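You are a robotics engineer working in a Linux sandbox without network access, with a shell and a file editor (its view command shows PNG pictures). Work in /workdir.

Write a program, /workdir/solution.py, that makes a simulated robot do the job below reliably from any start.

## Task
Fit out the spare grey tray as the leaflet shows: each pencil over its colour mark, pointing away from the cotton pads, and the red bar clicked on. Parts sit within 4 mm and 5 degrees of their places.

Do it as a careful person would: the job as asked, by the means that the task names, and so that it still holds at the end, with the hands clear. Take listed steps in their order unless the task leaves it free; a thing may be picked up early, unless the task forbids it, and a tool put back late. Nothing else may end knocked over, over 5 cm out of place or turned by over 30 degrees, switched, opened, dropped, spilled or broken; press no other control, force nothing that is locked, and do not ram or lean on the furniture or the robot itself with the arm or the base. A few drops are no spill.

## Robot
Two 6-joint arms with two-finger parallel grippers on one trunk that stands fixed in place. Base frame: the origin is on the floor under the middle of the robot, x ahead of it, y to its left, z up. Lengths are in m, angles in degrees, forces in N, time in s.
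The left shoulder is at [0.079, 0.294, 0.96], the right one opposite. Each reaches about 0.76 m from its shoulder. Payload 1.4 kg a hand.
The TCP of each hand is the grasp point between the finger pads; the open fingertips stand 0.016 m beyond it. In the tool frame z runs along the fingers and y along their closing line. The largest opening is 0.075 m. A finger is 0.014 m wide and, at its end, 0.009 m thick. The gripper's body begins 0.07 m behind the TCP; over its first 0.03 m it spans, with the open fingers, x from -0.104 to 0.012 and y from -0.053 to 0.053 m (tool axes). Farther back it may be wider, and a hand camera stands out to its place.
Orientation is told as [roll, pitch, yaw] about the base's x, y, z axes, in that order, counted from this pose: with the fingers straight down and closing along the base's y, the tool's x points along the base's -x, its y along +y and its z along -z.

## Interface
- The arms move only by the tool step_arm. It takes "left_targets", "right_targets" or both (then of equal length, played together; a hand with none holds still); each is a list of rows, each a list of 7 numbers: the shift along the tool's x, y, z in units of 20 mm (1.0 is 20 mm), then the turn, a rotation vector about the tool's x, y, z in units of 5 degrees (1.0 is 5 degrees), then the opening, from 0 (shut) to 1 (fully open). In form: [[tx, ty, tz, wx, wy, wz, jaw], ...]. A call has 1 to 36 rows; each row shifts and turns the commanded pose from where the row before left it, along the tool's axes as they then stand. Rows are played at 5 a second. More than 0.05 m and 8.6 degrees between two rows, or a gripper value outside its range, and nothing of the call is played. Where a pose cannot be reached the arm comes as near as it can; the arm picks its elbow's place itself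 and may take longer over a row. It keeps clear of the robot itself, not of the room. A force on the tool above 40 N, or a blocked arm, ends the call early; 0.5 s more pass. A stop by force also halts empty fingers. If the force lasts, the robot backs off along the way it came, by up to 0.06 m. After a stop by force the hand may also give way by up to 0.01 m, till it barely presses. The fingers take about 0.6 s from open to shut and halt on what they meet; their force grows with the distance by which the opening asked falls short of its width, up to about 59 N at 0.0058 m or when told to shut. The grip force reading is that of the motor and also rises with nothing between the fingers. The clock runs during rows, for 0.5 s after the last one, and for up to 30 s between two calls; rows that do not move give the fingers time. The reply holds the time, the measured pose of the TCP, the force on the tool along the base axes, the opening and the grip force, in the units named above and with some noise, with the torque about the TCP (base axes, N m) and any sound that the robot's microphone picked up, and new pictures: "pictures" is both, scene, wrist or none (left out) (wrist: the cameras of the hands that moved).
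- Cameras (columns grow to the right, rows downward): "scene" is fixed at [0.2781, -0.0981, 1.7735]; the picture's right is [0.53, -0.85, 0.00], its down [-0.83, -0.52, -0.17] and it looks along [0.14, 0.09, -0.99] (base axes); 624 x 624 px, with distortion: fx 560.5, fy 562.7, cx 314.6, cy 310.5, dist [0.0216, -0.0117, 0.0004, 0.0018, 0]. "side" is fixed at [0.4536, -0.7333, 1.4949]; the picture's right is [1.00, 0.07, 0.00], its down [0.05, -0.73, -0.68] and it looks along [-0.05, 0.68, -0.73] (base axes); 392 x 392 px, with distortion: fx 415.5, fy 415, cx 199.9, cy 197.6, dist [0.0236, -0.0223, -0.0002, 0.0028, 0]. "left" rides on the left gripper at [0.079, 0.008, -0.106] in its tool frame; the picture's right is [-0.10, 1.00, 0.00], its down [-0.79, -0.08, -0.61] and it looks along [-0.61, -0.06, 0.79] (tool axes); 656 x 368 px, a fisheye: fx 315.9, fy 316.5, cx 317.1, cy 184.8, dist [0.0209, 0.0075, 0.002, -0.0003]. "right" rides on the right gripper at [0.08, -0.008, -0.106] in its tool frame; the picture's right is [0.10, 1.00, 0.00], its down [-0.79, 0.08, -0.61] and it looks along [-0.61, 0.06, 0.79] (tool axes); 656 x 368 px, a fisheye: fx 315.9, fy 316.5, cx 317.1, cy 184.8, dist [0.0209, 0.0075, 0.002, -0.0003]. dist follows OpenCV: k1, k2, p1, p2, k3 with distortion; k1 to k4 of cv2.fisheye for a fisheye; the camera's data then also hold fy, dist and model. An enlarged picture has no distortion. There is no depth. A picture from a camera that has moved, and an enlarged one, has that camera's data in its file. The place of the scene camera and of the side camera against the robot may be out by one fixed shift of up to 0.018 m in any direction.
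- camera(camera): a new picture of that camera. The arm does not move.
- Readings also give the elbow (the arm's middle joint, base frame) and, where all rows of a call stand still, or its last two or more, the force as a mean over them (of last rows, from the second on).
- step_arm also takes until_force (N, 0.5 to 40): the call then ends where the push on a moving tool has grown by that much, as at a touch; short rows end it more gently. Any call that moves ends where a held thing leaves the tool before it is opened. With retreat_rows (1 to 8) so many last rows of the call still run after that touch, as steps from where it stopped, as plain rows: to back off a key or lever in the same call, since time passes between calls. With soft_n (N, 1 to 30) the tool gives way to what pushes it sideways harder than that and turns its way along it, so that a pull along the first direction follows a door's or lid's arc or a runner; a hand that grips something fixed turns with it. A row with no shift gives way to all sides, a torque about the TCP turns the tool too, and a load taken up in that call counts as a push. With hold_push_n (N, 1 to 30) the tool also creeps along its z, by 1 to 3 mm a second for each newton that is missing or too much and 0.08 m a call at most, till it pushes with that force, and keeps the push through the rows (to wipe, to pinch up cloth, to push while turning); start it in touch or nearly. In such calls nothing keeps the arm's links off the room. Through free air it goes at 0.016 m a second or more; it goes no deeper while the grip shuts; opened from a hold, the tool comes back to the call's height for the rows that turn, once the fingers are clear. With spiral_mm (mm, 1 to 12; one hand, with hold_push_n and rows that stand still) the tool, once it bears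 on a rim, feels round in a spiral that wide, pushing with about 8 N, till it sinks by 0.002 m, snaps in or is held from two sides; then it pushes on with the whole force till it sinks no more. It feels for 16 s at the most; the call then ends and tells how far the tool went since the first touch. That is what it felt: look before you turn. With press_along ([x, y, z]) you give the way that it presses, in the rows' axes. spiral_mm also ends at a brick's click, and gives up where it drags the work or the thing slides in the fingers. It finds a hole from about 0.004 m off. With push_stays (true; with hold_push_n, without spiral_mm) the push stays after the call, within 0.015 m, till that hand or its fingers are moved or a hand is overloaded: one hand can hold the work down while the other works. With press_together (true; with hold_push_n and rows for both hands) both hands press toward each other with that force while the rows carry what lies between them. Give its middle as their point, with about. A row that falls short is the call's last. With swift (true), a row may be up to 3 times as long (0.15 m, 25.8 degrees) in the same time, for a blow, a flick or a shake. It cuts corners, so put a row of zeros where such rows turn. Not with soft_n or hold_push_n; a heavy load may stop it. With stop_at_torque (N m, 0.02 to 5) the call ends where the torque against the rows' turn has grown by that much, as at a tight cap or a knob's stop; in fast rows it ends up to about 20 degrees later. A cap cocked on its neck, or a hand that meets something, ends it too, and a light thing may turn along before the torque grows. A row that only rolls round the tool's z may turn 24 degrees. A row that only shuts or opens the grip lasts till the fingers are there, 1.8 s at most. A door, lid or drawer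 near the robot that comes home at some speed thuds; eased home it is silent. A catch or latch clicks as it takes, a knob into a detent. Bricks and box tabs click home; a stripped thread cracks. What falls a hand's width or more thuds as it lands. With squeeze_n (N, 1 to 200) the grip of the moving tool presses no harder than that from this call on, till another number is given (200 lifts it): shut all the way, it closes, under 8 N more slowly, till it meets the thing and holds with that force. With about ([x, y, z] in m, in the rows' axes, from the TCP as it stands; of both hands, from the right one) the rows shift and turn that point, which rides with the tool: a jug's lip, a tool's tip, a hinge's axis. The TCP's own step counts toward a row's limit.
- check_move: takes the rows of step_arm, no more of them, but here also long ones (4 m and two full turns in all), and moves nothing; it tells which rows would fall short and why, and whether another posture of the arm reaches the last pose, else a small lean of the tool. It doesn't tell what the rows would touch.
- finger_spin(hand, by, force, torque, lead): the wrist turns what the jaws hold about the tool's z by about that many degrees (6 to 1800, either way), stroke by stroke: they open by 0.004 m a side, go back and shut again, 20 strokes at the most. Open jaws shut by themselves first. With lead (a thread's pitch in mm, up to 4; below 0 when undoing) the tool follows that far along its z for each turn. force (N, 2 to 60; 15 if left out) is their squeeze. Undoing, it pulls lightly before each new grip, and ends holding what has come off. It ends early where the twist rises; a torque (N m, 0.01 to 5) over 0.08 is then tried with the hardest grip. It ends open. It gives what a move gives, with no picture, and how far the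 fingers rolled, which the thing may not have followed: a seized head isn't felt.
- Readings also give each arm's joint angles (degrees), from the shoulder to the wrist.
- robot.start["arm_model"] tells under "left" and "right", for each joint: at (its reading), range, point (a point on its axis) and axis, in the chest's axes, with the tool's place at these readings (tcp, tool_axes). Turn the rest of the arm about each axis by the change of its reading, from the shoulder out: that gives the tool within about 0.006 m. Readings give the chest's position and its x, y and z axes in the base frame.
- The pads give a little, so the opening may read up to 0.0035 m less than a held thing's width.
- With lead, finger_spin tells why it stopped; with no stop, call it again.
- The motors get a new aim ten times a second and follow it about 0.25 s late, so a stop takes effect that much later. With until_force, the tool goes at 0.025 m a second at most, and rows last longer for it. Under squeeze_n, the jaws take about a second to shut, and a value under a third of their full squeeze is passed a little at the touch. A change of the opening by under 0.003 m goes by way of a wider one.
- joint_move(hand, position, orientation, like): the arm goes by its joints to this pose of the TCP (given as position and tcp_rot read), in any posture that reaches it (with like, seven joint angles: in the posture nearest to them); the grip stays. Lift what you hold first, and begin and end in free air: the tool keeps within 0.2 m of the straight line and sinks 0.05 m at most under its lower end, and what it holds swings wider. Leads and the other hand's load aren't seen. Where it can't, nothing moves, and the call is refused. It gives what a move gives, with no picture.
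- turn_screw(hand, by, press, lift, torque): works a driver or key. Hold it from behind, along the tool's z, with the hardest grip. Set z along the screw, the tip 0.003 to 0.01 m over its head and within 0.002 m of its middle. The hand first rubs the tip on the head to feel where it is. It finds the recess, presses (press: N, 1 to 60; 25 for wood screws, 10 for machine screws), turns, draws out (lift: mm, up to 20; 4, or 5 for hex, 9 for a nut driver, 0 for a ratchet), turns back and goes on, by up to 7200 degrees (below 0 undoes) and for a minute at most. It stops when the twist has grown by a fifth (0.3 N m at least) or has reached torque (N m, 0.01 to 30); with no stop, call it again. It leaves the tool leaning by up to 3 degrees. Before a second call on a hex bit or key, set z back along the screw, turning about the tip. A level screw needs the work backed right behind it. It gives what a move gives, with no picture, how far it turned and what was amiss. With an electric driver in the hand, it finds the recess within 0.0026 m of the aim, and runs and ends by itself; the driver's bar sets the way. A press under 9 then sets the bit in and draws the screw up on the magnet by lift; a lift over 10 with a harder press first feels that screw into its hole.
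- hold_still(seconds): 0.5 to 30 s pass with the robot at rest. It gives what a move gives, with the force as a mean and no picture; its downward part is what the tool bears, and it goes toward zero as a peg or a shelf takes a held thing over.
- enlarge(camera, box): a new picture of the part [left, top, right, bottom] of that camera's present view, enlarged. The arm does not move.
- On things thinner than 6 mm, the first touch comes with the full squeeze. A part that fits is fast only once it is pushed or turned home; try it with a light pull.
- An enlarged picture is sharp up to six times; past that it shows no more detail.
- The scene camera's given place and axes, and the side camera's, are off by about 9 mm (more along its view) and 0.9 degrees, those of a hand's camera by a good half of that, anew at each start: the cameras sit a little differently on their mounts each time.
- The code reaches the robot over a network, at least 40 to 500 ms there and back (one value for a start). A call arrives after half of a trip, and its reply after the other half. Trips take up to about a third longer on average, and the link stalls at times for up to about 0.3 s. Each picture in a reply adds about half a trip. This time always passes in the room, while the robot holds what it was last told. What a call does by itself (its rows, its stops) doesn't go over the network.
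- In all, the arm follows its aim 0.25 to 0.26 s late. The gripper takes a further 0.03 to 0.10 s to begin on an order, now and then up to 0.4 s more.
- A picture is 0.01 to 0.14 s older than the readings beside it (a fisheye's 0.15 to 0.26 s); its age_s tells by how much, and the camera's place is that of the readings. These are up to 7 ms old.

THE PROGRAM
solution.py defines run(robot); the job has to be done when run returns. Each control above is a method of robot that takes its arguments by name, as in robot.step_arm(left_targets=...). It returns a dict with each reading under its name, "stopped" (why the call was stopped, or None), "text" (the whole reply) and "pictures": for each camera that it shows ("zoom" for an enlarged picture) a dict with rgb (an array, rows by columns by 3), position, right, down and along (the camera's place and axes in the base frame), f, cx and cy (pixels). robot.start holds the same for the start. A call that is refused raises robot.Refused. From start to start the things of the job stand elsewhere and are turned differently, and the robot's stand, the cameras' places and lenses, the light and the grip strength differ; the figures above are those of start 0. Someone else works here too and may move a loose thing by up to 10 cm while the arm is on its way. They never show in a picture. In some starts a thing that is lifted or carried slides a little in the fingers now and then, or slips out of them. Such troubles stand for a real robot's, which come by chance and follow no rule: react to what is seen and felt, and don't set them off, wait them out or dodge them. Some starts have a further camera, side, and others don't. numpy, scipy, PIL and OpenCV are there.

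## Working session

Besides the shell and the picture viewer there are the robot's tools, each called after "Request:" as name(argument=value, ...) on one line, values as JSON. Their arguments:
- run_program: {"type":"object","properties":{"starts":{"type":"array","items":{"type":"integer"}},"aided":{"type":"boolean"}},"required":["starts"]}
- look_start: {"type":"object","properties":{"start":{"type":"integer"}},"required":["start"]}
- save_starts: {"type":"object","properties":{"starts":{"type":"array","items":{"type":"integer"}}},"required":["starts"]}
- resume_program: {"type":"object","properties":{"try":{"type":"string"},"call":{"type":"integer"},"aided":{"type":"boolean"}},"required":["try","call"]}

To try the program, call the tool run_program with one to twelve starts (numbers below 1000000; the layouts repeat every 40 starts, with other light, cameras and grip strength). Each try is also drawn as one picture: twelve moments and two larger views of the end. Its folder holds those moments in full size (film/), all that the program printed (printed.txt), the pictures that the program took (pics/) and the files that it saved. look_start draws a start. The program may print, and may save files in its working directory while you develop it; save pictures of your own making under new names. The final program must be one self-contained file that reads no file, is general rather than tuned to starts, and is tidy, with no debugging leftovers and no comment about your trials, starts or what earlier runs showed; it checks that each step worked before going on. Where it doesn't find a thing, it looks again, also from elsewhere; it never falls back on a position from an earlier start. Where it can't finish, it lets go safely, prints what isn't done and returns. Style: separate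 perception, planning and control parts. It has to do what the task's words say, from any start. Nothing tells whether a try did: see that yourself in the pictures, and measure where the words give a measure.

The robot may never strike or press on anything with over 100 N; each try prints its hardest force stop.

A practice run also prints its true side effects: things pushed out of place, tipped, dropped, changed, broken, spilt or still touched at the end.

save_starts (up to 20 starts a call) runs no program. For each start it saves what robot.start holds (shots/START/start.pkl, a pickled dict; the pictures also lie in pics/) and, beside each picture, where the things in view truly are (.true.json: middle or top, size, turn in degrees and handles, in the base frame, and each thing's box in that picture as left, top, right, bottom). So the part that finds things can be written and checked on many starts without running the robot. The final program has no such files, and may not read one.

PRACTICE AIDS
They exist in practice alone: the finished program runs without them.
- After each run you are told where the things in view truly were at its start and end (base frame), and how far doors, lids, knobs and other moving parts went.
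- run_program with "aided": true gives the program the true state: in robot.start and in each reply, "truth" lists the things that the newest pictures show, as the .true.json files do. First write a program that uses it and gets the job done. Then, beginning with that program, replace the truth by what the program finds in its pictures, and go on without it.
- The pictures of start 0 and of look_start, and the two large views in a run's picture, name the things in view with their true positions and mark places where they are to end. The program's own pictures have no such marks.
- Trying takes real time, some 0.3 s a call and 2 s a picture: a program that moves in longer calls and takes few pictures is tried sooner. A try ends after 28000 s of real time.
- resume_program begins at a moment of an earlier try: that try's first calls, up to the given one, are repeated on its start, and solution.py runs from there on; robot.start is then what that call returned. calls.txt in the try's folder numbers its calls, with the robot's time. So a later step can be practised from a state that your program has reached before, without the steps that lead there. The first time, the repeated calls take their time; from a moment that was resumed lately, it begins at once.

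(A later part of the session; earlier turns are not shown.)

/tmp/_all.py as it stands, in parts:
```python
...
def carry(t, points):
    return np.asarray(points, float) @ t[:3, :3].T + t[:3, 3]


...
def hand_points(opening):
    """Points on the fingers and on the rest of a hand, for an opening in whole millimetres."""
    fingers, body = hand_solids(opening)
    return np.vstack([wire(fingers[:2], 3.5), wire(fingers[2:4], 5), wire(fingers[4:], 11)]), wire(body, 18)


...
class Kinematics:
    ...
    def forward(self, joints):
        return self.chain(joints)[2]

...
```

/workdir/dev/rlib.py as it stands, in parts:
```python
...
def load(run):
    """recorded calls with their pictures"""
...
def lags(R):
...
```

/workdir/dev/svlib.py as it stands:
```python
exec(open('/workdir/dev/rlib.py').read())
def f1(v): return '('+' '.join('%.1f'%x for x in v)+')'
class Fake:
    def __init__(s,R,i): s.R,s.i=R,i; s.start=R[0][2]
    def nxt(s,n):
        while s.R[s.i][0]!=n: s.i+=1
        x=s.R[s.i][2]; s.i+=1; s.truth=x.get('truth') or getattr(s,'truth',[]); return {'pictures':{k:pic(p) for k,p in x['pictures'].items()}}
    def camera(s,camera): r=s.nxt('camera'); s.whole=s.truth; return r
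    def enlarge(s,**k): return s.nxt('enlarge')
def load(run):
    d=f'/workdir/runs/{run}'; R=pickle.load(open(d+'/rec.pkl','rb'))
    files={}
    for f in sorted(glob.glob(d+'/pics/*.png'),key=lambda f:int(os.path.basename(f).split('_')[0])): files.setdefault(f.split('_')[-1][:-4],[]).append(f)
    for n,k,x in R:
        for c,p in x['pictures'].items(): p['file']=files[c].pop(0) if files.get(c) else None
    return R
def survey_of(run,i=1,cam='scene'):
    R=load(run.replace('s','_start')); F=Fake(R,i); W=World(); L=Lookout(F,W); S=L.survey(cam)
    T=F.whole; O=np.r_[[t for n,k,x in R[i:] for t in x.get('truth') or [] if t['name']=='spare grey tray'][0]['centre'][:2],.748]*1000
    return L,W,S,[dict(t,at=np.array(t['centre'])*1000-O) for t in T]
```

View /workdir/v/a.png

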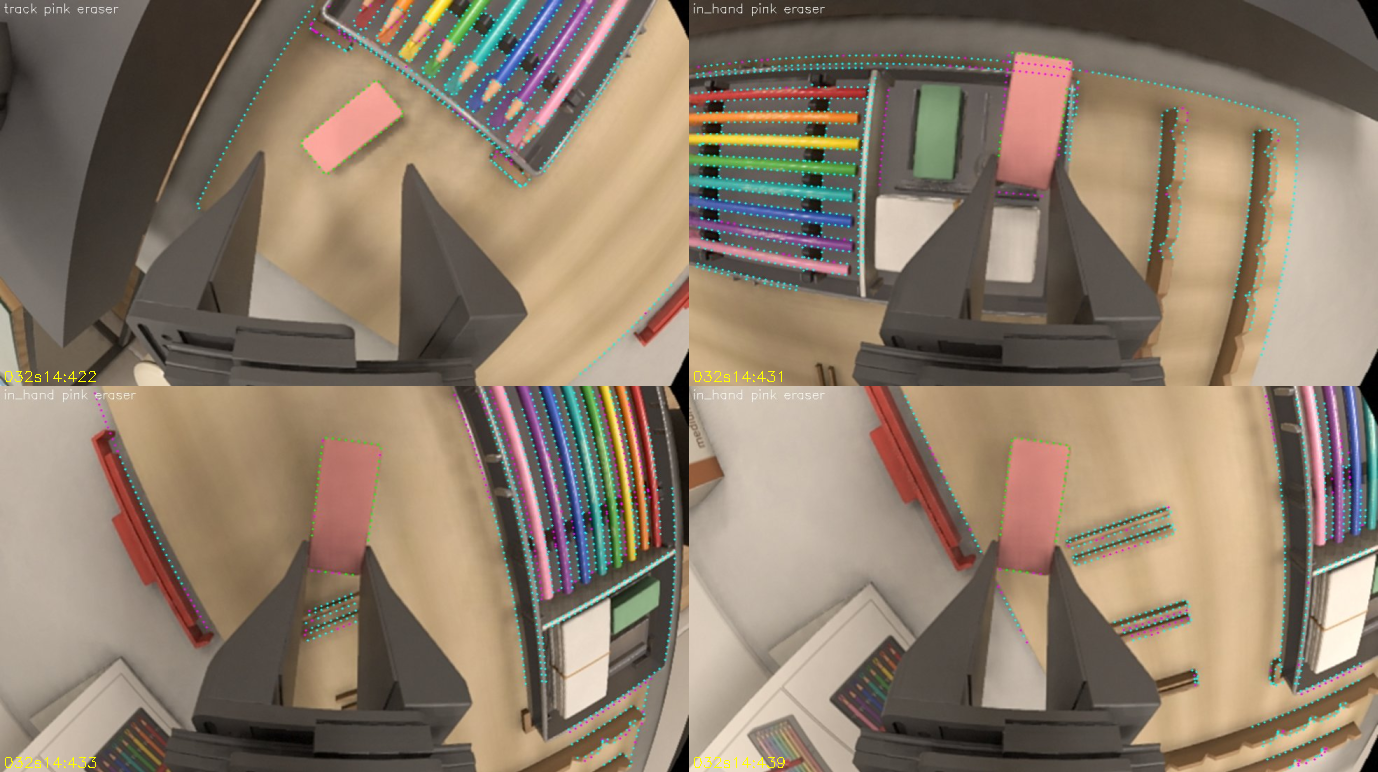

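View /workdir/runs/032_start14/film.png

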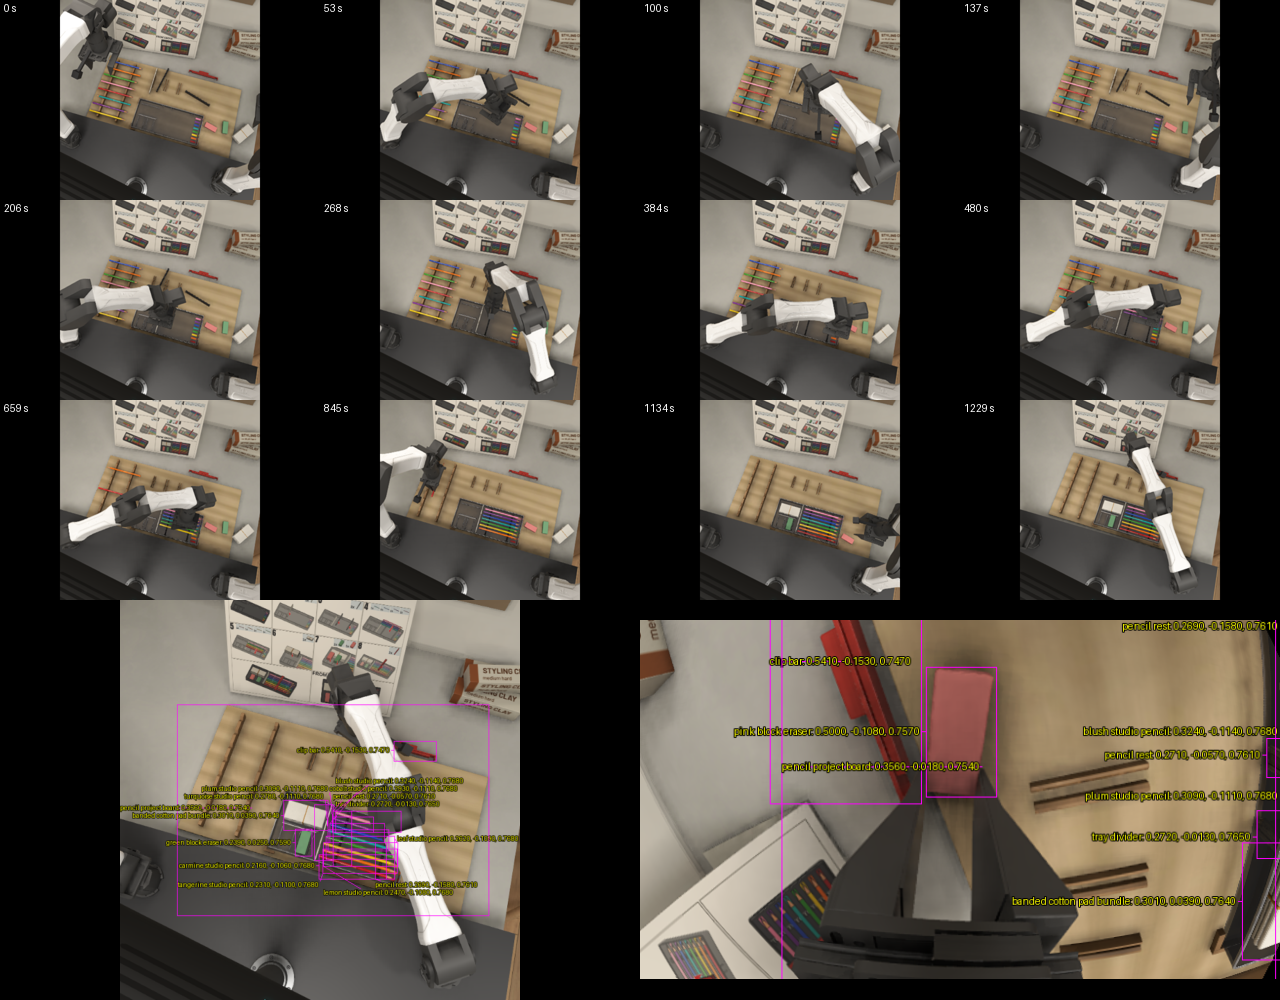

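```bash
cd /workdir; python - <<'E'
exec(open('/workdir/dev/rlib.py').read())
R=load('032_start14')
for i in range(405,456):
    x=R[i][2]
    if x.get('truth'): print(i,x['time_s'],[(t['name'][:10],t['centre']) for t in x['truth'] if t['name'] in('tray divider','pencil project board','pink block eraser','spare grey tray','clip bar')])
print(R[432][1])
E
cat runs/032_start14/printed.txt | tail -5; cat src/40_kinematics.py
```

```text
405 1063.6 [('tray divid', [0.258, -0.006, 0.765]), ('pink block', [0.233, -0.24, 0.755]), ('clip bar', [0.541, -0.153, 0.747]), ('spare grey', [0.257, -0.045, 0.763])]
406 1069.0 [('tray divid', [0.258, -0.006, 0.765]), ('pink block', [0.233, -0.24, 0.755]), ('clip bar', [0.541, -0.153, 0.747]), ('spare grey', [0.257, -0.045, 0.763])]
407 1069.9 [('tray divid', [0.258, -0.006, 0.765]), ('pink block', [0.233, -0.24, 0.755]), ('clip bar', [0.541, -0.153, 0.747]), ('spare grey', [0.257, -0.045, 0.763])]
408 1072.6 [('tray divid', [0.258, -0.006, 0.765]), ('pink block', [0.233, -0.24, 0.755]), ('clip bar', [0.541, -0.153, 0.747]), ('spare grey', [0.257, -0.045, 0.763])]
409 1073.5 [('tray divid', [0.258, -0.006, 0.765]), ('pink block', [0.233, -0.24, 0.755]), ('clip bar', [0.541, -0.153, 0.747]), ('spare grey', [0.257, -0.045, 0.763])]
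410 1075.7 [('tray divid', [0.258, -0.006, 0.765]), ('pink block', [0.233, -0.24, 0.755]), ('clip bar', [0.541, -0.153, 0.747]), ('spare grey', [0.257, -0.045, 0.763])]
411 1076.9 [('tray divid', [0.258, -0.007, 0.765]), ('pink block', [0.233, -0.24, 0.755]), ('clip bar', [0.541, -0.153, 0.747]), ('spare grey', [0.257, -0.045, 0.763])]
412 1078.5 [('tray divid', [0.258, -0.007, 0.765]), ('pink block', [0.233, -0.24, 0.755]), ('clip bar', [0.541, -0.153, 0.747]), ('spare grey', [0.257, -0.045, 0.763])]
413 1079.9 [('tray divid', [0.258, -0.007, 0.765]), ('pink block', [0.233, -0.24, 0.755]), ('clip bar', [0.541, -0.153, 0.747]), ('spare grey', [0.257, -0.045, 0.763])]
414 1081.2 [('tray divid', [0.258, -0.007, 0.765]), ('pink block', [0.233, -0.24, 0.755]), ('clip bar', [0.541, -0.153, 0.747]), ('spare grey', [0.257, -0.045, 0.763])]
415 1082.1 [('tray divid', [0.258, -0.007, 0.765]), ('pink block', [0.233, -0.24, 0.755]), ('clip bar', [0.541, -0.153, 0.747]), ('spare grey', [0.257, -0.045, 0.763])]
416 1090.5 [('tray divid', [0.258, -0.007, 0.765]), ('pink block', [0.233, -0.24, 0.755]), ('clip bar', [0.541, -0.153, 0.747]), ('spare grey', [0.257, -0.045, 0.763])]
417 1091.3 [('tray divid', [0.258, -0.007, 0.765]), ('pink block', [0.233, -0.24, 0.755]), ('clip bar', [0.541, -0.153, 0.747]), ('spare grey', [0.257, -0.045, 0.763])]
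418 1111.4 [('tray divid', [0.258, -0.007, 0.765]), ('pink block', [0.233, -0.24, 0.755]), ('clip bar', [0.541, -0.153, 0.747]), ('spare grey', [0.257, -0.045, 0.763])]
419 1112.3 [('tray divid', [0.258, -0.007, 0.765]), ('pink block', [0.233, -0.24, 0.755]), ('clip bar', [0.541, -0.153, 0.747]), ('spare grey', [0.257, -0.045, 0.763])]
420 1134.1 [('tray divid', [0.258, -0.007, 0.765]), ('pink block', [0.233, -0.24, 0.755]), ('clip bar', [0.541, -0.153, 0.747]), ('spare grey', [0.257, -0.045, 0.763])]
421 1136.4 [('tray divid', [0.258, -0.007, 0.765]), ('pink block', [0.233, -0.24, 0.755]), ('clip bar', [0.541, -0.153, 0.747]), ('spare grey', [0.257, -0.045, 0.763])]
422 1137.3 [('tray divid', [0.258, -0.007, 0.765]), ('pink block', [0.233, -0.24, 0.755]), ('clip bar', [0.541, -0.153, 0.747]), ('spare grey', [0.257, -0.045, 0.763])]
423 1156.6 [('tray divid', [0.258, -0.007, 0.765]), ('pink block', [0.233, -0.24, 0.755]), ('clip bar', [0.541, -0.153, 0.747]), ('spare grey', [0.257, -0.045, 0.763])]
424 1158.0 [('tray divid', [0.258, -0.007, 0.765]), ('pink block', [0.233, -0.24, 0.755]), ('clip bar', [0.541, -0.153, 0.747]), ('spare grey', [0.257, -0.045, 0.763])]
425 1159.8 [('tray divid', [0.258, -0.007, 0.765]), ('pink block', [0.233, -0.24, 0.755]), ('clip bar', [0.541, -0.153, 0.747]), ('spare grey', [0.257, -0.045, 0.763])]
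426 1160.8 [('tray divid', [0.258, -0.007, 0.765]), ('pink block', [0.233, -0.24, 0.755]), ('clip bar', [0.541, -0.153, 0.747]), ('spare grey', [0.257, -0.045, 0.763])]
427 1163.4 [('tray divid', [0.257, -0.007, 0.765]), ('pink block', [0.221, -0.23, 0.755]), ('clip bar', [0.541, -0.153, 0.747]), ('spare grey', [0.257, -0.045, 0.763])]
428 1164.6 [('tray divid', [0.257, -0.007, 0.765]), ('pink block', [0.22, -0.23, 0.763]), ('clip bar', [0.541, -0.153, 0.747]), ('spare grey', [0.257, -0.045, 0.763])]
429 1166.1 [('tray divid', [0.257, -0.007, 0.765]), ('pink block', [0.222, -0.231, 0.793]), ('clip bar', [0.541, -0.153, 0.747]), ('spare grey', [0.257, -0.045, 0.763])]
430 1171.8 [('tray divid', [0.257, -0.007, 0.765]), ('pink block', [0.218, 0.08, 0.818]), ('clip bar', [0.541, -0.153, 0.747]), ('spare grey', [0.257, -0.045, 0.763])]
431 1172.9 [('tray divid', [0.257, -0.007, 0.765]), ('pink block', [0.221, 0.082, 0.816]), ('clip bar', [0.541, -0.153, 0.747]), ('spare grey', [0.257, -0.045, 0.763])]
432 1178.8 [('tray divid', [0.272, -0.013, 0.765]), ('pink block', [0.422, -0.125, 0.788]), ('clip bar', [0.541, -0.153, 0.747]), ('pencil pro', [0.356, -0.018, 0.754])]
433 1179.7 [('tray divid', [0.272, -0.013, 0.765]), ('pink block', [0.422, -0.125, 0.787]), ('clip bar', [0.541, -0.153, 0.747]), ('pencil pro', [0.356, -0.018, 0.754])]
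434 1186.2 [('tray divid', [0.272, -0.013, 0.765]), ('pink block', [0.452, -0.124, 0.781]), ('clip bar', [0.541, -0.153, 0.747]), ('pencil pro', [0.356, -0.018, 0.754])]
435 1187.0 [('tray divid', [0.272, -0.013, 0.765]), ('pink block', [0.455, -0.122, 0.778]), ('clip bar', [0.541, -0.153, 0.747]), ('pencil pro', [0.356, -0.018, 0.754])]
436 1189.2 [('tray divid', [0.272, -0.013, 0.765]), ('pink block', [0.458, -0.119, 0.773]), ('clip bar', [0.541, -0.153, 0.747]), ('pencil pro', [0.356, -0.018, 0.754])]
437 1190.1 [('tray divid', [0.272, -0.013, 0.765]), ('pink block', [0.465, -0.115, 0.777]), ('clip bar', [0.541, -0.153, 0.747]), ('pencil pro', [0.356, -0.018, 0.754])]
438 1192.4 [('tray divid', [0.272, -0.013, 0.765]), ('pink block', [0.473, -0.111, 0.784]), ('clip bar', [0.541, -0.153, 0.747]), ('pencil pro', [0.356, -0.018, 0.754])]
439 1193.4 [('tray divid', [0.272, -0.013, 0.765]), ('pink block', [0.484, -0.104, 0.791]), ('clip bar', [0.541, -0.153, 0.747]), ('pencil pro', [0.356, -0.018, 0.754])]
440 1196.7 [('tray divid', [0.272, -0.013, 0.765]), ('pink block', [0.5, -0.097, 0.757]), ('clip bar', [0.541, -0.153, 0.747]), ('pencil pro', [0.356, -0.018, 0.754])]
441 1197.6 [('tray divid', [0.272, -0.013, 0.765]), ('pink block', [0.507, -0.092, 0.758]), ('clip bar', [0.541, -0.153, 0.747]), ('pencil pro', [0.356, -0.018, 0.754])]
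442 1201.0 [('tray divid', [0.272, -0.013, 0.765]), ('pink block', [0.495, -0.101, 0.756]), ('clip bar', [0.541, -0.153, 0.747]), ('pencil pro', [0.356, -0.018, 0.754])]
443 1201.9 [('tray divid', [0.272, -0.013, 0.765]), ('pink block', [0.498, -0.099, 0.759]), ('clip bar', [0.541, -0.153, 0.747]), ('pencil pro', [0.356, -0.018, 0.754])]
444 1204.9 [('tray divid', [0.272, -0.013, 0.765]), ('pink block', [0.489, -0.106, 0.757]), ('clip bar', [0.541, -0.153, 0.747]), ('pencil pro', [0.356, -0.018, 0.754])]
445 1205.8 [('tray divid', [0.272, -0.013, 0.765]), ('pink block', [0.499, -0.099, 0.762]), ('clip bar', [0.541, -0.153, 0.747]), ('pencil pro', [0.356, -0.018, 0.754])]
446 1209.0 [('tray divid', [0.272, -0.013, 0.765]), ('pink block', [0.5, -0.101, 0.757]), ('clip bar', [0.541, -0.153, 0.747]), ('pencil pro', [0.356, -0.018, 0.754])]
447 1209.9 [('tray divid', [0.272, -0.013, 0.765]), ('pink block', [0.503, -0.099, 0.757]), ('clip bar', [0.541, -0.153, 0.747]), ('pencil pro', [0.356, -0.018, 0.754])]
448 1214.5 [('tray divid', [0.272, -0.013, 0.765]), ('pink block', [0.491, -0.108, 0.757]), ('clip bar', [0.541, -0.153, 0.747]), ('pencil pro', [0.356, -0.018, 0.754])]
449 1215.4 [('tray divid', [0.272, -0.013, 0.765]), ('pink block', [0.502, -0.101, 0.762]), ('clip bar', [0.541, -0.153, 0.747]), ('pencil pro', [0.356, -0.018, 0.754])]
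450 1219.4 [('tray divid', [0.272, -0.013, 0.765]), ('pink block', [0.505, -0.101, 0.757]), ('clip bar', [0.541, -0.153, 0.747]), ('pencil pro', [0.356, -0.018, 0.754])]
451 1220.3 [('tray divid', [0.272, -0.013, 0.765]), ('pink block', [0.504, -0.101, 0.757]), ('clip bar', [0.541, -0.153, 0.747]), ('pencil pro', [0.356, -0.018, 0.754])]
452 1222.9 [('tray divid', [0.272, -0.013, 0.765]), ('pink block', [0.493, -0.109, 0.757]), ('clip bar', [0.541, -0.153, 0.747]), ('pencil pro', [0.356, -0.018, 0.754])]
453 1223.8 [('tray divid', [0.272, -0.013, 0.765]), ('pink block', [0.503, -0.103, 0.761]), ('clip bar', [0.541, -0.153, 0.747]), ('pencil pro', [0.356, -0.018, 0.754])]
454 1228.0 [('tray divid', [0.272, -0.013, 0.765]), ('pink block', [0.497, -0.109, 0.756]), ('clip bar', [0.541, -0.153, 0.747]), ('pencil pro', [0.356, -0.018, 0.754])]
455 1229.4 [('tray divid', [0.272, -0.013, 0.765]), ('pink block', [0.5, -0.108, 0.757]), ('clip bar', [0.541, -0.153, 0.747]), ('pencil pro', [0.356, -0.018, 0.754])]
{'right_targets': [[-1.2661920714858426, -0.148942792937126, -0.47601139338474924, 0.04752974580875313, -0.17988063909678392, -0.005211694190162199, 0.0], [-0.9829084805043238, -0.8003758005373556, -0.4132982360071537, 0.30562944413106846, -0.51467758549517, -1.0357381466991282, 0.0], [-0.24233005020254267, -0.5930510276339831, -0.5907540040295658, 0.14283506085699743, -0.756231787087519, -1.185658424586692, 0.0], [-0.5340811059871673, -0.9329700006449073, -0.2863740366276829, 0.42066440524522325, -0.4186371312607856, -1.017749249963761, 0.0], [-0.44009117300464257, -0.9997828244508419, -0.30250613555092515, 0.4693238480459804, -0.36134422243819747, -1.0090143677983785, 0.0], [-0.3375432438428604, -1.0726449089836652, -0.25621856049243663, 0.5173822150842033, -0.27432478315665965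, -0.9951109894346958, 0.0], [-0.2921030466516658, -1.1148209089875967, -0.19566156693177844, 0.5399917749315473, -0.2474048988142481, -0.9966299756726885, 0.0], [-0.16868866755825138, -1.15695308569277, -0.15347630103901794, 0.5681560084196924, -0.15292914608568958, -0.985895480295029, 0.0], [-0.05782479828547622, -1.1777201728094269, -0.11928202504317369, 0.5826359693088005, -0.0767311627452734, -0.9798198526987472, 0.0], [0.045119050518664494, -1.1838386078558982, -0.04132011188004867, 0.5872034917621667, 0.0009518110231411445, -0.9745621065561278, 0.0], [0.14861921424775418, -1.1708487874371258, 0.03649703875074124, 0.5817566789919599, 0.07884075732120097, -0.9701210900303817, 0.0], [0.2491620586154754, -1.1390150706570779, 0.11232133996640528, 0.5663112118664436, 0.15562820980175915, -0.9665122625139547, 0.0], [-0.0065742400873475045, 0.1527525969605449, 1.0949853519961834, -0.16367370917821122, 0.3776138071273237, -0.0536605533944957, 0.0]]}
# ======================================================================
# Planning: arm kinematics, and the error between readings and the true hand
# ======================================================================

JOINTS = [0, 1, 3, 4, 5, 6]
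DOWN = pose(np.diag([-1.0, 1, -1]))


def tool_reading(reply, hand):
    rotation = Rotation.from_euler("xyz", reply[hand + "_tcp_rot"], degrees=True).as_matrix()
    return pose(rotation, np.array(reply[hand + "_position"]) * 1000) @ DOWN


class Kinematics:
    """An arm in the base frame: a turning shoulder, three pitch joints, a swing and a roll."""

    ZERO = np.array([0.0, 0, 90, 0, 90, 0])

    def __init__(self, start, hand):
        model = start["arm_model"][hand]
        chest = shift(*np.array(start["chest position"]) * 1000)
        self.low, self.high = np.array(model["range"])[JOINTS].T
        self.points = carry(chest, np.array(model["point"])[JOINTS] * 1000)
        self.axes = unit(np.array(model["axis"])[JOINTS])
        self.tool = chest @ pose(np.array(model["tool_axes"]).T, np.array(model["tcp"]) * 1000)
        self.points, axes, tool = self.chain(2 * self.ZERO - np.array(model["at"])[JOINTS])
        self.points[:, 1] = self.points[0, 1]
        self.axes, self.tool = np.round(axes), pose(np.round(tool[:3, :3]), tool[:3, 3])
        self.tool[1, 3] = self.points[0, 1]
        self.wrist = np.array([self.points[4, 0], self.points[0, 1], self.points[5, 2]])
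        self.points[3, 2] = self.wrist[2]

    def chain(self, joints):
        """The joints' points and axes and the tool's pose."""
        t, points, axes = np.eye(4), [], []
        for point, axis, angle in zip(self.points, self.axes, np.radians(joints - self.ZERO)):
            points.append(carry(t, point))
            axes.append(t[:3, :3] @ axis)
            rotation = rotation_of(axis * angle)
            t = t @ pose(rotation, point - rotation @ point)
        return np.array(points), np.array(axes), t @ self.tool

    def forward(self, joints):
        return self.chain(joints)[2]

    def solve(self, target):
        """The joint angles for a pose, elbow up; the elbow is straight if the pose is too far."""
        wrist = carry(target @ inverse(self.tool), self.wrist) - self.points[0]
        azimuth = heading(wrist)
        rotation = turn(Z_AXIS, -azimuth)[:3, :3] @ target[:3, :3] @ self.tool[:3, :3].T
        swing = math.asin(np.clip(rotation[1, 0], -1, 1))
        pitch = math.atan2(-rotation[2, 0], rotation[0, 0])
        roll = math.atan2(-rotation[1, 2], rotation[1, 1])
        shoulder, upper, fore = np.diff(self.points[:4], axis=0)
        link = self.wrist[0] - self.points[3, 0]
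        out = math.hypot(*wrist[:2]) - shoulder[0] - link * math.cos(pitch)
        up = wrist[2] - shoulder[2] + link * math.sin(pitch)
        a, b = np.linalg.norm(upper), np.linalg.norm(fore)
        cosine = np.clip((out * out + up * up - a * a - b * b) / (2 * a * b), -1, 1)
        bend = math.acos(cosine)
        lean = math.atan2(out, up) - math.atan2(b * math.sin(bend), a + b * cosine)
        second = lean - math.atan2(upper[0], upper[2])
        third = lean + bend - math.atan2(fore[0], fore[2]) - second
        angles = np.degrees([0, second, third, pitch - second - third,
                             swing * self.axes[4, 2], roll * self.axes[5, 0]])
        angles[0] = azimuth * self.axes[0, 2]
        return self.ZERO + wrap(angles)

    def slack(self, joints):
        """Degrees to the nearest joint limit or to the stretched elbow; negative if beyond."""
        return min((joints - self.low).min(), (self.high - joints).min(), (joints[2] - 26) / 2)

    def within_limits(self, joints):
        return np.clip(joints, np.maximum(self.low + 0.5, [-180, -180, 24, -180, -180, -180]), self.high - 0.5)

    def jacobian(self, joints):
        """Small tool motions (tool frame) per degree of each joint."""
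        points, axes, tool = self.chain(joints)
        return np.vstack([tool[:3, :3].T @ np.cross(axes, tool[:3, 3] - points).T * math.radians(1),
                          tool[:3, :3].T @ axes.T])

    def loads(self, joints):
        """The torques (N m) of the arm's own weight on its joints."""
        points, axes, tool = self.chain(joints)
        centres = np.array([(points[1] + points[2]) / 2, (points[2] + points[3]) / 2, points[4],
                            carry(tool, (-40, 0, -110))])
        weights = 0.0098 * np.array([1.3, 1.0, 0.5, 0.9]) * (np.arange(6)[:, None] < [2, 3, 4, 6])
        levers = weights @ centres - weights.sum(1)[:, None] * points
        return levers[:, 0] * axes[:, 1] - levers[:, 1] * axes[:, 0]


class HandModel:
    """Where a hand truly is in the board's frame: a Kalman filter over the arm's errors.

    The rows of the state are the error of the arm's stand and of the camera's seat, and for each
    joint its offset, its give under load, its backlash, and a rest that fades as the arm moves.
    `lens` is the camera's given pose on the tool, `mount` its pose as found from the fingers.
    """

    SPREAD = np.array([[25, 25, 15, 1.2, 1.2, 1.5], [5, 5, 5, 0.8, 0.8, 0.8], [1.5] * 6,
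                       [0.1, 0.2, 0.3, 0.6, 1.0, 1.0], [0.4] * 6, [0.15] * 6])
    BACKLASH = np.array([0.17, 0.10, 0.07, 0.07, 0.08, 0.06])
    SLIP = np.diag(np.r_[25, 25, 3, 0.2, 0.2, 3, np.zeros(30)]) ** 2
    NOISE = np.diag([0.15, 0.15, 0.15, 0.04, 0.04, 0.04]) ** 2

    def __init__(self, kinematics, lens, joints):
        self.kinematics, self.lens, self.mount = kinematics, lens, lens
        self.joints, self.play = joints, np.zeros(6)
        self.foot = shift(*kinematics.points[0])
        self.begin(np.eye(4))

    def begin(self, board):
        """Starts afresh from the board's pose in the base frame."""
        self.stand = inverse(board) @ self.foot
        self.covariance = np.diag(self.SPREAD.ravel() ** 2)
        self._set(np.zeros((6, 6)))

    def _set(self, state):
        self.state = state
        self.base = self.stand @ nudge(state[0]) @ inverse(self.foot)
        self.seat = self.lens @ nudge(state[1])

    def _bend(self, joints):
        offset, give, _, rest = self.state[2:]
        return offset + give * self.kinematics.loads(joints) + rest

    def camera(self):
        bent = self.joints + self._bend(self.joints) + (1 + self.state[4]) * self.play
        return self.base @ self.kinematics.forward(bent) @ self.seat

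    def tool(self):
        return self.camera() @ inverse(self.mount)

    def tool_at(self, joints):
        return self.base @ self.kinematics.forward(joints + self._bend(joints)) @ self.seat @ inverse(self.mount)

    def in_base(self, tool):
        """A true pose of the tool as the bent arm holds it in the base frame."""
        return inverse(self.base) @ tool @ self.mount @ inverse(self.seat)

    def joints_for(self, tool):
        """The joint readings at which the tool truly has a pose, backlash aside."""
        bent = self.kinematics.solve(self.in_base(tool))
        return bent - self._bend(bent - self._bend(bent))

    def pass_through(self, path):
        """Takes note of the joint readings that the arm went through."""
        travel = 0.0
        for joints in path:
            self.play = np.clip(self.play - (joints - self.joints), -self.BACKLASH, self.BACKLASH)
            travel += np.linalg.norm(joints - self.joints)
            self.joints = joints
        fade = np.ones((6, 6))
        fade[5] = math.exp(-travel / 60 - 0.01)
        self.covariance *= np.outer(fade, fade)
        self.covariance += np.diag(((1 - fade ** 2) * self.SPREAD ** 2).ravel())
        self._set(self.state * fade)

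    def _slopes(self):
        per_joint = adjoint(inverse(self.lens)) @ self.kinematics.jacobian(self.joints)
        return np.hstack([adjoint(inverse(self.camera()) @ self.stand), np.eye(6), per_joint,
                          per_joint * self.kinematics.loads(self.joints), per_joint * self.play, per_joint])

    def doubt(self, loose=False):
        """The covariance of the camera's pose, in its own frame; when `loose`, the board may have moved."""
        slopes = self._slopes()
        return slopes @ (self.covariance + loose * self.SLIP) @ slopes.T + self.NOISE

    def loosen(self):
        """Takes note that the board is not where it was believed to be."""
        self.covariance = self.covariance + self.SLIP

    def correct(self, camera, information):
        """Takes in the camera's pose as a picture gave it, and the information that the picture added."""
        for _ in range(2):
            before = self.doubt()
            gain = self.covariance @ np.linalg.solve(before, self._slopes()).T
            self._set(self.state + (gain @ step_of(inverse(self.camera()) @ camera)).reshape(6, 6))
        after = np.linalg.inv(np.linalg.inv(before) + information)
        covariance = self.covariance - gain @ (before - after) @ gain.T
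        self.covariance = (covariance + covariance.T) / 2


class Lag:
    """How far the joints' readings stay behind their commands: a Kalman filter.

    The state is an offset of each joint, an offset of the tool (outward and up), the friction of
    each joint, and the share of the shoulder's load that adds to its friction.
    """

    START = np.r_[np.zeros(8), 0.25, 0.14, 0.45, 0.35, 0.42, 0.4, 0.072]
    SPREAD = np.r_[[0.15] * 6, 1.2, 1.2, [0.06] * 6, 0.015]
    DRIFT = np.r_[[0.02] * 6, 0.12, 0.2, [0.007] * 6, 0.0]
    JITTER = np.array([0.08, 0.1, 0.15, 0.15, 0.1, 0.1])

    def __init__(self, kinematics):
        self.kinematics = kinematics
        self.state, self.covariance = self.START.copy(), np.diag(self.SPREAD ** 2)

    def _slopes(self, joints, way):
        shifts = self.kinematics.forward(joints)[:3, :3].T @ turn(Z_AXIS, joints[0])[:3, [0, 2]]
        shifts = np.linalg.lstsq(self.kinematics.jacobian(joints), np.pad(shifts, ((0, 3), (0, 0))), rcond=0.003)[0]
        return np.column_stack([np.eye(6), shifts, np.diag(way), way * np.abs(self.kinematics.loads(joints)) * np.eye(6)[1]])

    def expected(self, joints, way):
        """The lag of joints that last moved in these ways (1, -1, or 0 for none)."""
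        return self._slopes(joints, way) @ self.state

    def learn(self, joints, way, lag, travel):
        """Takes in the lag that was left after some degrees of travel, for the joints that moved."""
        self.covariance += np.diag(self.DRIFT ** 2) * (0.25 + min(travel, 60) / 30)
        slopes = self._slopes(joints, way)[way != 0]
        error = lag[way != 0] - slopes @ self.state
        noise = np.diag(self.JITTER[way != 0] ** 2) + 0.4 * np.outer(slopes[:, 6], slopes[:, 6])
        weight = np.linalg.inv(slopes @ self.covariance @ slopes.T + noise)
        gain = self.covariance @ slopes.T @ weight / max(1.0, error @ weight @ error / 8)
        self.state = self.state + gain @ error
        self.covariance = self.covariance - gain @ slopes @ self.covariance
```

```bash
cd /workdir; cat dev/t42.py; cat dev/rlib.py
```

```text
exec(open('/workdir/dev/svlib.py').read())
for run in sorted(glob.glob('runs/029_start*')):
    R=pickle.load(open(run+'/rec.pkl','rb')); st=R[0][2]; K={h:Kinematics(st,h) for h in('left','right')}; cmd={h:tool_reading(st,h) for h in K}; last=dict(cmd); lo=[]
    for i,(n,k,x) in enumerate(R[1:],1):
        if n=='joint_move': h=k['hand']; cmd[h]=last[h]
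        if n=='step_arm':
            for h in K:
                for j,r in enumerate(k.get(h+'_targets',[])):
                    cmd[h]=cmd[h]@nudge(np.r_[np.array(r[:3])*20,np.array(r[3:6])*5])
                    if cmd[h][0,3]<380:
                        P=carry(cmd[h],np.vstack(hand_points(30))); c=clearance(CHEST,P); bad=[x[q] for q in x if 'out of reach' in q]
                        if bad and j<3: print(run[-7:],i,j,'%.1f'%c.min(),f1(P[c.argmin()]),f1(carry(inverse(cmd[h]),P[c.argmin()])),f1(K[h].solve(cmd[h])),f1(cmd[h][:3,3]),bad if j==0 else '')
                        elif not bad: lo.append((c.min(),i,f1(P[c.argmin()]),f1(carry(inverse(cmd[h]),P[c.argmin()]))))
        if 'left_position' in x: last={h:tool_reading(x,h) for h in K}
    print(run[-7:],'least ok %.1f'%min(lo)[0],min(lo)[1:])
exec(open('/workdir/dev/lib.py').read())
def load(run):
    """recorded calls with their pictures"""
    d=f'/workdir/runs/{run}'; R=pickle.load(open(d+'/rec.pkl','rb'))
    files={}
    for f in sorted(glob.glob(d+'/pics/*.png')): files.setdefault(f.split('_')[-1][:-4],[]).append(f)
    for n,k,x in R:
        for c,p in x['pictures'].items():
            p['file']=files[c].pop(0) if files.get(c) else None
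    return R
def pic(p): return dict(p,rgb=np.array(Image.open(p['file']).convert('RGB')))
def lags(R):
    st=R[0][2]; K={h:Kinematics(st,h) for h in('left','right')}; cmd={h:tool_reading(st,h) for h in K}; last=dict(cmd); out=[]
    for i,(n,k,x) in enumerate(R[1:],1):
        if n=='joint_move': h=k['hand']; cmd[h]=last[h]; out.append((i,h,None,None,None))
        if n=='step_arm':
            for h in K:
                if h+'_targets' in k:
                    P=[K[h].solve(cmd[h])]
                    for r in k[h+'_targets']:
                        cmd[h]=cmd[h]@nudge(np.r_[np.array(r[:3])*20,np.array(r[3:6])*5]); P.append(K[h].solve(cmd[h]))
                    out.append((i,h,np.array(P),K[h].solve(last[h]),K[h].solve(tool_reading(x,h))))
        if 'left_position' in x: last={h:tool_reading(x,h) for h in K}
    return K,out
```

```bash
cd /workdir; cat > dev/j2.py <<'E'
exec(open('/workdir/dev/rlib.py').read())
R=load(sys.argv[1].replace('s','_start')); K,L=lags(R)
np.set_printoptions(precision=1,suppress=True,linewidth=200)
for i,h,P,a,b in L:
    if int(sys.argv[2])<=i<=int(sys.argv[3]) and P is not None: print(i,h[0],len(P)-1,'cmd',P[-1],'moved',b-a,'lag',P[-1]-b, 'xyz',(K[h].forward(P[-1])-K[h].forward(b))[:3,3])
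if len(sys.argv)>4:
  for i,h,P,a,b in L:
    if i==int(sys.argv[4]):
      for q in P: t=K[h].forward(q); print(q,t[:3,3],'lowest %.0f'%(carry(t,np.vstack(hand_points(24)))[:,2].min()-748))
E
python dev/j2.py 032s14 405 444 432
```

```text
405 r 3 cmd [  0.3  32.5 107.6  53.2  91.6  -3.2] moved [ 0.1 -3.9 -1.9  5.9  0.  -0. ] lag [-0.2 -1.2 -0.1  0.2  0.  -0.3] xyz [ 3.2 -1.1  5.6]
406 r 13 cmd [48.1 53.9 70.5 74.1 62.5 44.2] moved [ 47.4  22.  -38.6  22.  -28.5  47. ] lag [ 0.2 -1.7  1.4 -1.  -0.7  0.1] xyz [-2.1  2.3  6.8]
407 r 1 cmd [48.  54.9 69.6 74.7 62.9 44. ] moved [-0.   0.   0.1 -0.1  0.   0.2] lag [ 0.1 -0.7  0.3 -0.2 -0.3 -0.3] xyz [-0.6  1.   3.8]
408 r 5 cmd [48.3 59.  71.3 70.  63.1 44.5] moved [ 0.2  3.2  0.6 -4.  -0.1  0.1] lag [ 0.3  0.2  1.4 -0.9  0.   0.2] xyz [-4.7 -2.6 -5.9]
409 r 1 cmd [48.1 58.9 70.5 70.5 63.1 44.2] moved [-0.1  0.  -0.  -0.1 -0.  -0.1] lag [ 0.2  0.1  0.6 -0.3  0.  -0. ] xyz [-2.8 -1.5 -2.6]
410 r 3 cmd [48.5 60.3 71.4 68.4 63.1 44.5] moved [ 0.2  0.4  0.4 -1.4  0.   0.2] lag [ 0.3  1.1  1.2 -0.9 -0.1  0.1] xyz [ -6.   -3.7 -10.8]
411 r 2 cmd [48.2 59.4 70.9 68.9 63.1 44.3] moved [-0.2 -0.1 -0.   0.1 -0.2 -0.1] lag [ 0.3  0.2  0.6 -0.5  0.1 -0. ] xyz [-3.3 -1.  -3.6]
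412 r 4 cmd [47.9 56.5 69.8 71.4 62.9 44. ] moved [-0.2 -0.7 -1.4  2.3  0.1 -0.1] lag [ 0.1 -2.   1.  -0.4 -0.1 -0.2] xyz [-0.   1.4 10. ]
413 r 4 cmd [47.4 53.3 66.6 77.8 63.  43.9] moved [-0.4 -3.4 -2.9  6.   0.1 -0.1] lag [-0.  -1.8  0.7  0.  -0.1 -0.2] xyz [ 0.3  0.2 10.2]
414 r 2 cmd [47.4 54.2 66.6 77.7 63.  43.9] moved [-0.   0.1 -0.1  0.1  0.1  0. ] lag [-0.  -1.1  0.8 -0.1 -0.2 -0.2] xyz [-1.  -0.7  5. ]
415 r 1 cmd [47.4 54.3 66.6 77.7 63.  43.9] moved [ 0. -0. -0.  0. -0.  0.] lag [-0.  -1.   0.8 -0.1 -0.2 -0.2] xyz [-1.1 -1.   4.2]
416 r 26 cmd [  40.4   28.9   94.9   64.3   49.5 -110.8] moved [  -7.   -25.2   28.   -12.9  -13.2 -154.2] lag [ 0.  -1.2  1.1 -0.6 -0.4 -0.7] xyz [-1.8  0.4  3.7]
417 r 1 cmd [  40.4   29.3   94.4   64.6   49.7 -110.6] moved [ 0.   0.   0.   0.1  0.1 -0. ] lag [ 0.  -0.8  0.6 -0.4 -0.3 -0.5] xyz [-0.7  0.8  3.3]
418 r 31 cmd [-18.8   5.9 144.9  29.6  71.4  71.8] moved [-58.5 -24.1  51.1 -35.2  21.  182.6] lag [-0.7 -0.1 -0.1 -0.1  0.3 -0.6] xyz [ 0.7 -3.8 -0.1]
419 r 1 cmd [-18.3   5.9 144.9  29.6  71.2  71.9] moved [ 0.4 -0.1  0.1 -0.5 -0.   0.2] lag [-0.5 -0.  -0.2  0.3  0.3 -0.8] xyz [-0.5 -2.6  0.2]
420 r 2 cmd [-17.9   5.8 144.9  29.5  71.2  72.1] moved [ 0.5 -0.1  0.1  0.   0.2  0.6] lag [-0.7 -0.  -0.3  0.2  0.1 -1.1] xyz [ 0.5 -3.   0.7]
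421 r 7 cmd [ -7.4  16.7 134.3  45.4  81.   55.4] moved [ 10.2  11.6 -11.2  16.5   9.2 -16.9] lag [-0.3 -0.7  0.3 -0.4  0.7 -0.9] xyz [ 0.1 -3.2  0.1]
422 r 1 cmd [ -7.2  16.9 134.3  45.6  80.7  55.7] moved [ 0.1 -0.4  0.2  0.  -0.   0.2] lag [-0.2 -0.1  0.1 -0.3  0.4 -0.8] xyz [-0.  -2.1 -0.5]
423 r 2 cmd [ -7.1  16.9 134.3  45.6  80.6  55.9] moved [ 0.  -0.   0.1  0.   0.   0. ] lag [-0.2 -0.1 -0.  -0.3  0.3 -0.6] xyz [ 0.7 -1.7 -0.4]
424 r 4 cmd [ -6.5  22.  138.6  37.   79.7  56.6] moved [ 0.5  4.2  4.3 -8.6 -0.6  0.5] lag [-0.1  0.9  0.  -0.3 -0.1 -0.4] xyz [-2.   0.1 -2.4]
425 r 5 cmd [ -7.7  25.4 139.7  32.7  80.9  55.3] moved [-0.8  3.2  0.9 -4.1  0.3 -0.6] lag [-0.5  1.   0.2 -0.5  0.8 -1.1] xyz [-3.9 -3.6 -4.2]
426 r 2 cmd [ -7.7  26.3 138.7  31.6  81.   55.3] moved [-0.1  0.6 -0.4  0.1 -0.3 -0.7] lag [-0.3  1.4 -0.4 -1.6  1.1 -0.4] xyz [ 3.8 -4.8 -7.1]
427 r 2 cmd [ -7.5  25.2 138.8  33.   80.1  55.3] moved [ 0.1 -0.  -0.2  0.3 -0.1  0.2] lag [-0.2  0.2 -0.1 -0.5  0.4 -0.6] xyz [ 1.6 -2.3 -1.8]
428 r 3 cmd [ -7.3  22.4 138.3  35.9  79.8  55.4] moved [-0.  -1.9 -0.3  2.  -0.   0. ] lag [-0.  -0.6 -0.4  0.4  0.1 -0.5] xyz [ 2.9 -0.8  2.4]
429 r 4 cmd [ -7.4  16.1 136.4  43.9  79.8  55.5] moved [ 0.1 -6.4 -1.7  7.9 -0.   0. ] lag [-0.1 -0.5 -0.6  0.5  0.1 -0.4] xyz [ 3.2 -1.1  2.9]
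430 r 15 cmd [52.  64.5 52.7 82.2 60.4 46.9] moved [ 59.   47.5 -84.5  36.5 -18.6  -8.4] lag [ 0.2  0.4  0.2  2.4 -0.7 -0.6] xyz [-8.4 -5.9  1.9]
431 r 1 cmd [51.8 64.3 52.7 79.9 60.9 47. ] moved [-0.1  0.5 -0.9 -0.4  0.1 -0.2] lag [ 0.3 -0.4  1.2  0.4 -0.3 -0.3] xyz [-5.7 -3.2  0.7]
432 r 13 cmd [ 34.7  66.3  48.2  78.9  97.5 -23.4] moved [-17.    1.8  -4.9  -1.1  35.8 -70.4] lag [ 0.1 -0.2  1.5  0.5  0.6 -0.3] xyz [-6.3 -5.7 -1.7]
433 r 1 cmd [ 34.7  66.3  47.5  78.4  97.2 -23.4] moved [ 0.   0.2 -0.1  0.   0.   0.1] lag [ 0.1 -0.4  1.  -0.   0.3 -0.4] xyz [-2.1 -2.2  0.2]
434 r 4 cmd [ 32.7  70.1  39.   83.9  98.6 -25.2] moved [-1.7  2.4 -5.9 -1.6  0.9 -1.3] lag [-0.2  1.  -1.7  7.1  0.7 -0.8] xyz [-17.6 -16.    8.1]
435 r 1 cmd [ 32.9  69.1  41.2  76.7  98.2 -24.9] moved [-0.   1.1 -1.8 -0.3  0.1 -0.1] lag [-0.1 -1.1  2.3  0.3  0.2 -0.5] xyz [-6.1 -5.5  1.3]
436 r 4 cmd [ 33.3  69.6  39.   84.   97.3 -24.4] moved [ 0.1  0.7 -1.2 -0.2 -0.5  0.1] lag [ 0.2 -1.3  1.3  7.8 -0.1 -0. ] xyz [-28.6 -16.2  15.9]
437 r 1 cmd [ 33.2  69.9  38.7  76.2  97.3 -24.6] moved [ 0.2 -0.3 -0.8 -1.2  0.1  0.2] lag [-0.  -0.7  1.8  1.2 -0.2 -0.4] xyz [-8.7 -5.7  0.6]
438 r 4 cmd [ 33.2  68.5  37.7  83.5  98.3 -25.1] moved [-0.1 -0.8 -1.1 -0.3  0.2 -0.5] lag [ 0.2 -1.3  1.8  8.8  0.5 -0.3] xyz [-32.9 -21.8  13.8]
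439 r 2 cmd [ 33.2  68.7  36.9  74.7  98.1 -25.1] moved [-0.1  0.1 -2.6 -0.9  0.1  0.2] lag [ 0.2 -1.2  3.7  0.8  0.2 -0.5] xyz [-13.4  -7.5  -3.4]
440 r 9 cmd [ 32.7  76.4  24.5  87.2  97.9 -25.4] moved [ -0.1   1.8  -0.4 -10.1   0.9  -0.2] lag [-0.2  4.7 -8.3 23.4 -0.8 -0.6] xyz [-63.8 -41.2   5.7]
442 r 17 cmd [ 32.6  73.5  24.   84.9  98.7 -25.6] moved [ 0.   0.2  2.   2.4  0.1 -0.3] lag [-0.4 -1.7 -8.8 16.5 -0.2 -0.5] xyz [-21.8 -17.8  57.2]
444 r 19 cmd [ 32.6  74.3  24.   87.5  98.8 -25.7] moved [-0.1 -1.6  1.1  0.3  0.1 -0.5] lag [-0.4 -0.3 -8.4 18.4 -0.2 -0.3] xyz [-32.7 -24.7  46.7]
[51.8 64.3 52.7 79.9 60.9 47. ] [231.   94.1 830.7] lowest 61
[49.4 70.2 41.9 85.4 62.4 44.6] [257.4  91.1 824.7] lowest 56
[47.5 71.9 38.3 87.3 65.8 37.8] [278.1  75.1 819.7] lowest 52
[46.8 67.3 43.7 83.8 68.8 32.2] [288.9  63.1 826.2] lowest 58
[45.4 66.8 43.9 83.7 72.  26. ] [304.   46.8 824. ] lowest 55
[44.1 66.3 44.1 83.7 75.2 19.8] [319.4  30.2 823.3] lowest 55
[42.7 65.8 44.3 83.7 78.4 13.6] [334.6  12.9 822.7] lowest 55
[41.4 65.3 44.6 83.3 81.6  7.5] [350.6  -4.1 821.8] lowest 54
[40.  64.9 45.  83.  84.7  1.3] [366.4 -21.7 821.4] lowest 54
[38.7 64.5 45.4 82.6 87.9 -4.9] [382.1 -39.4 821.4] lowest 55
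[ 37.3  64.2  45.9  82.   91.1 -11.1] [397.8 -57.2 821.2] lowest 56
[ 36.   63.9  46.6  81.1  94.3 -17.3] [413.2 -75.  820.6] lowest 55
[ 34.7  63.8  47.5  80.1  97.5 -23.4] [428.5 -92.8 819.7] lowest 54
[ 34.7  66.3  48.2  78.9  97.5 -23.4] [424.  -95.9 798.2] lowest 32
```

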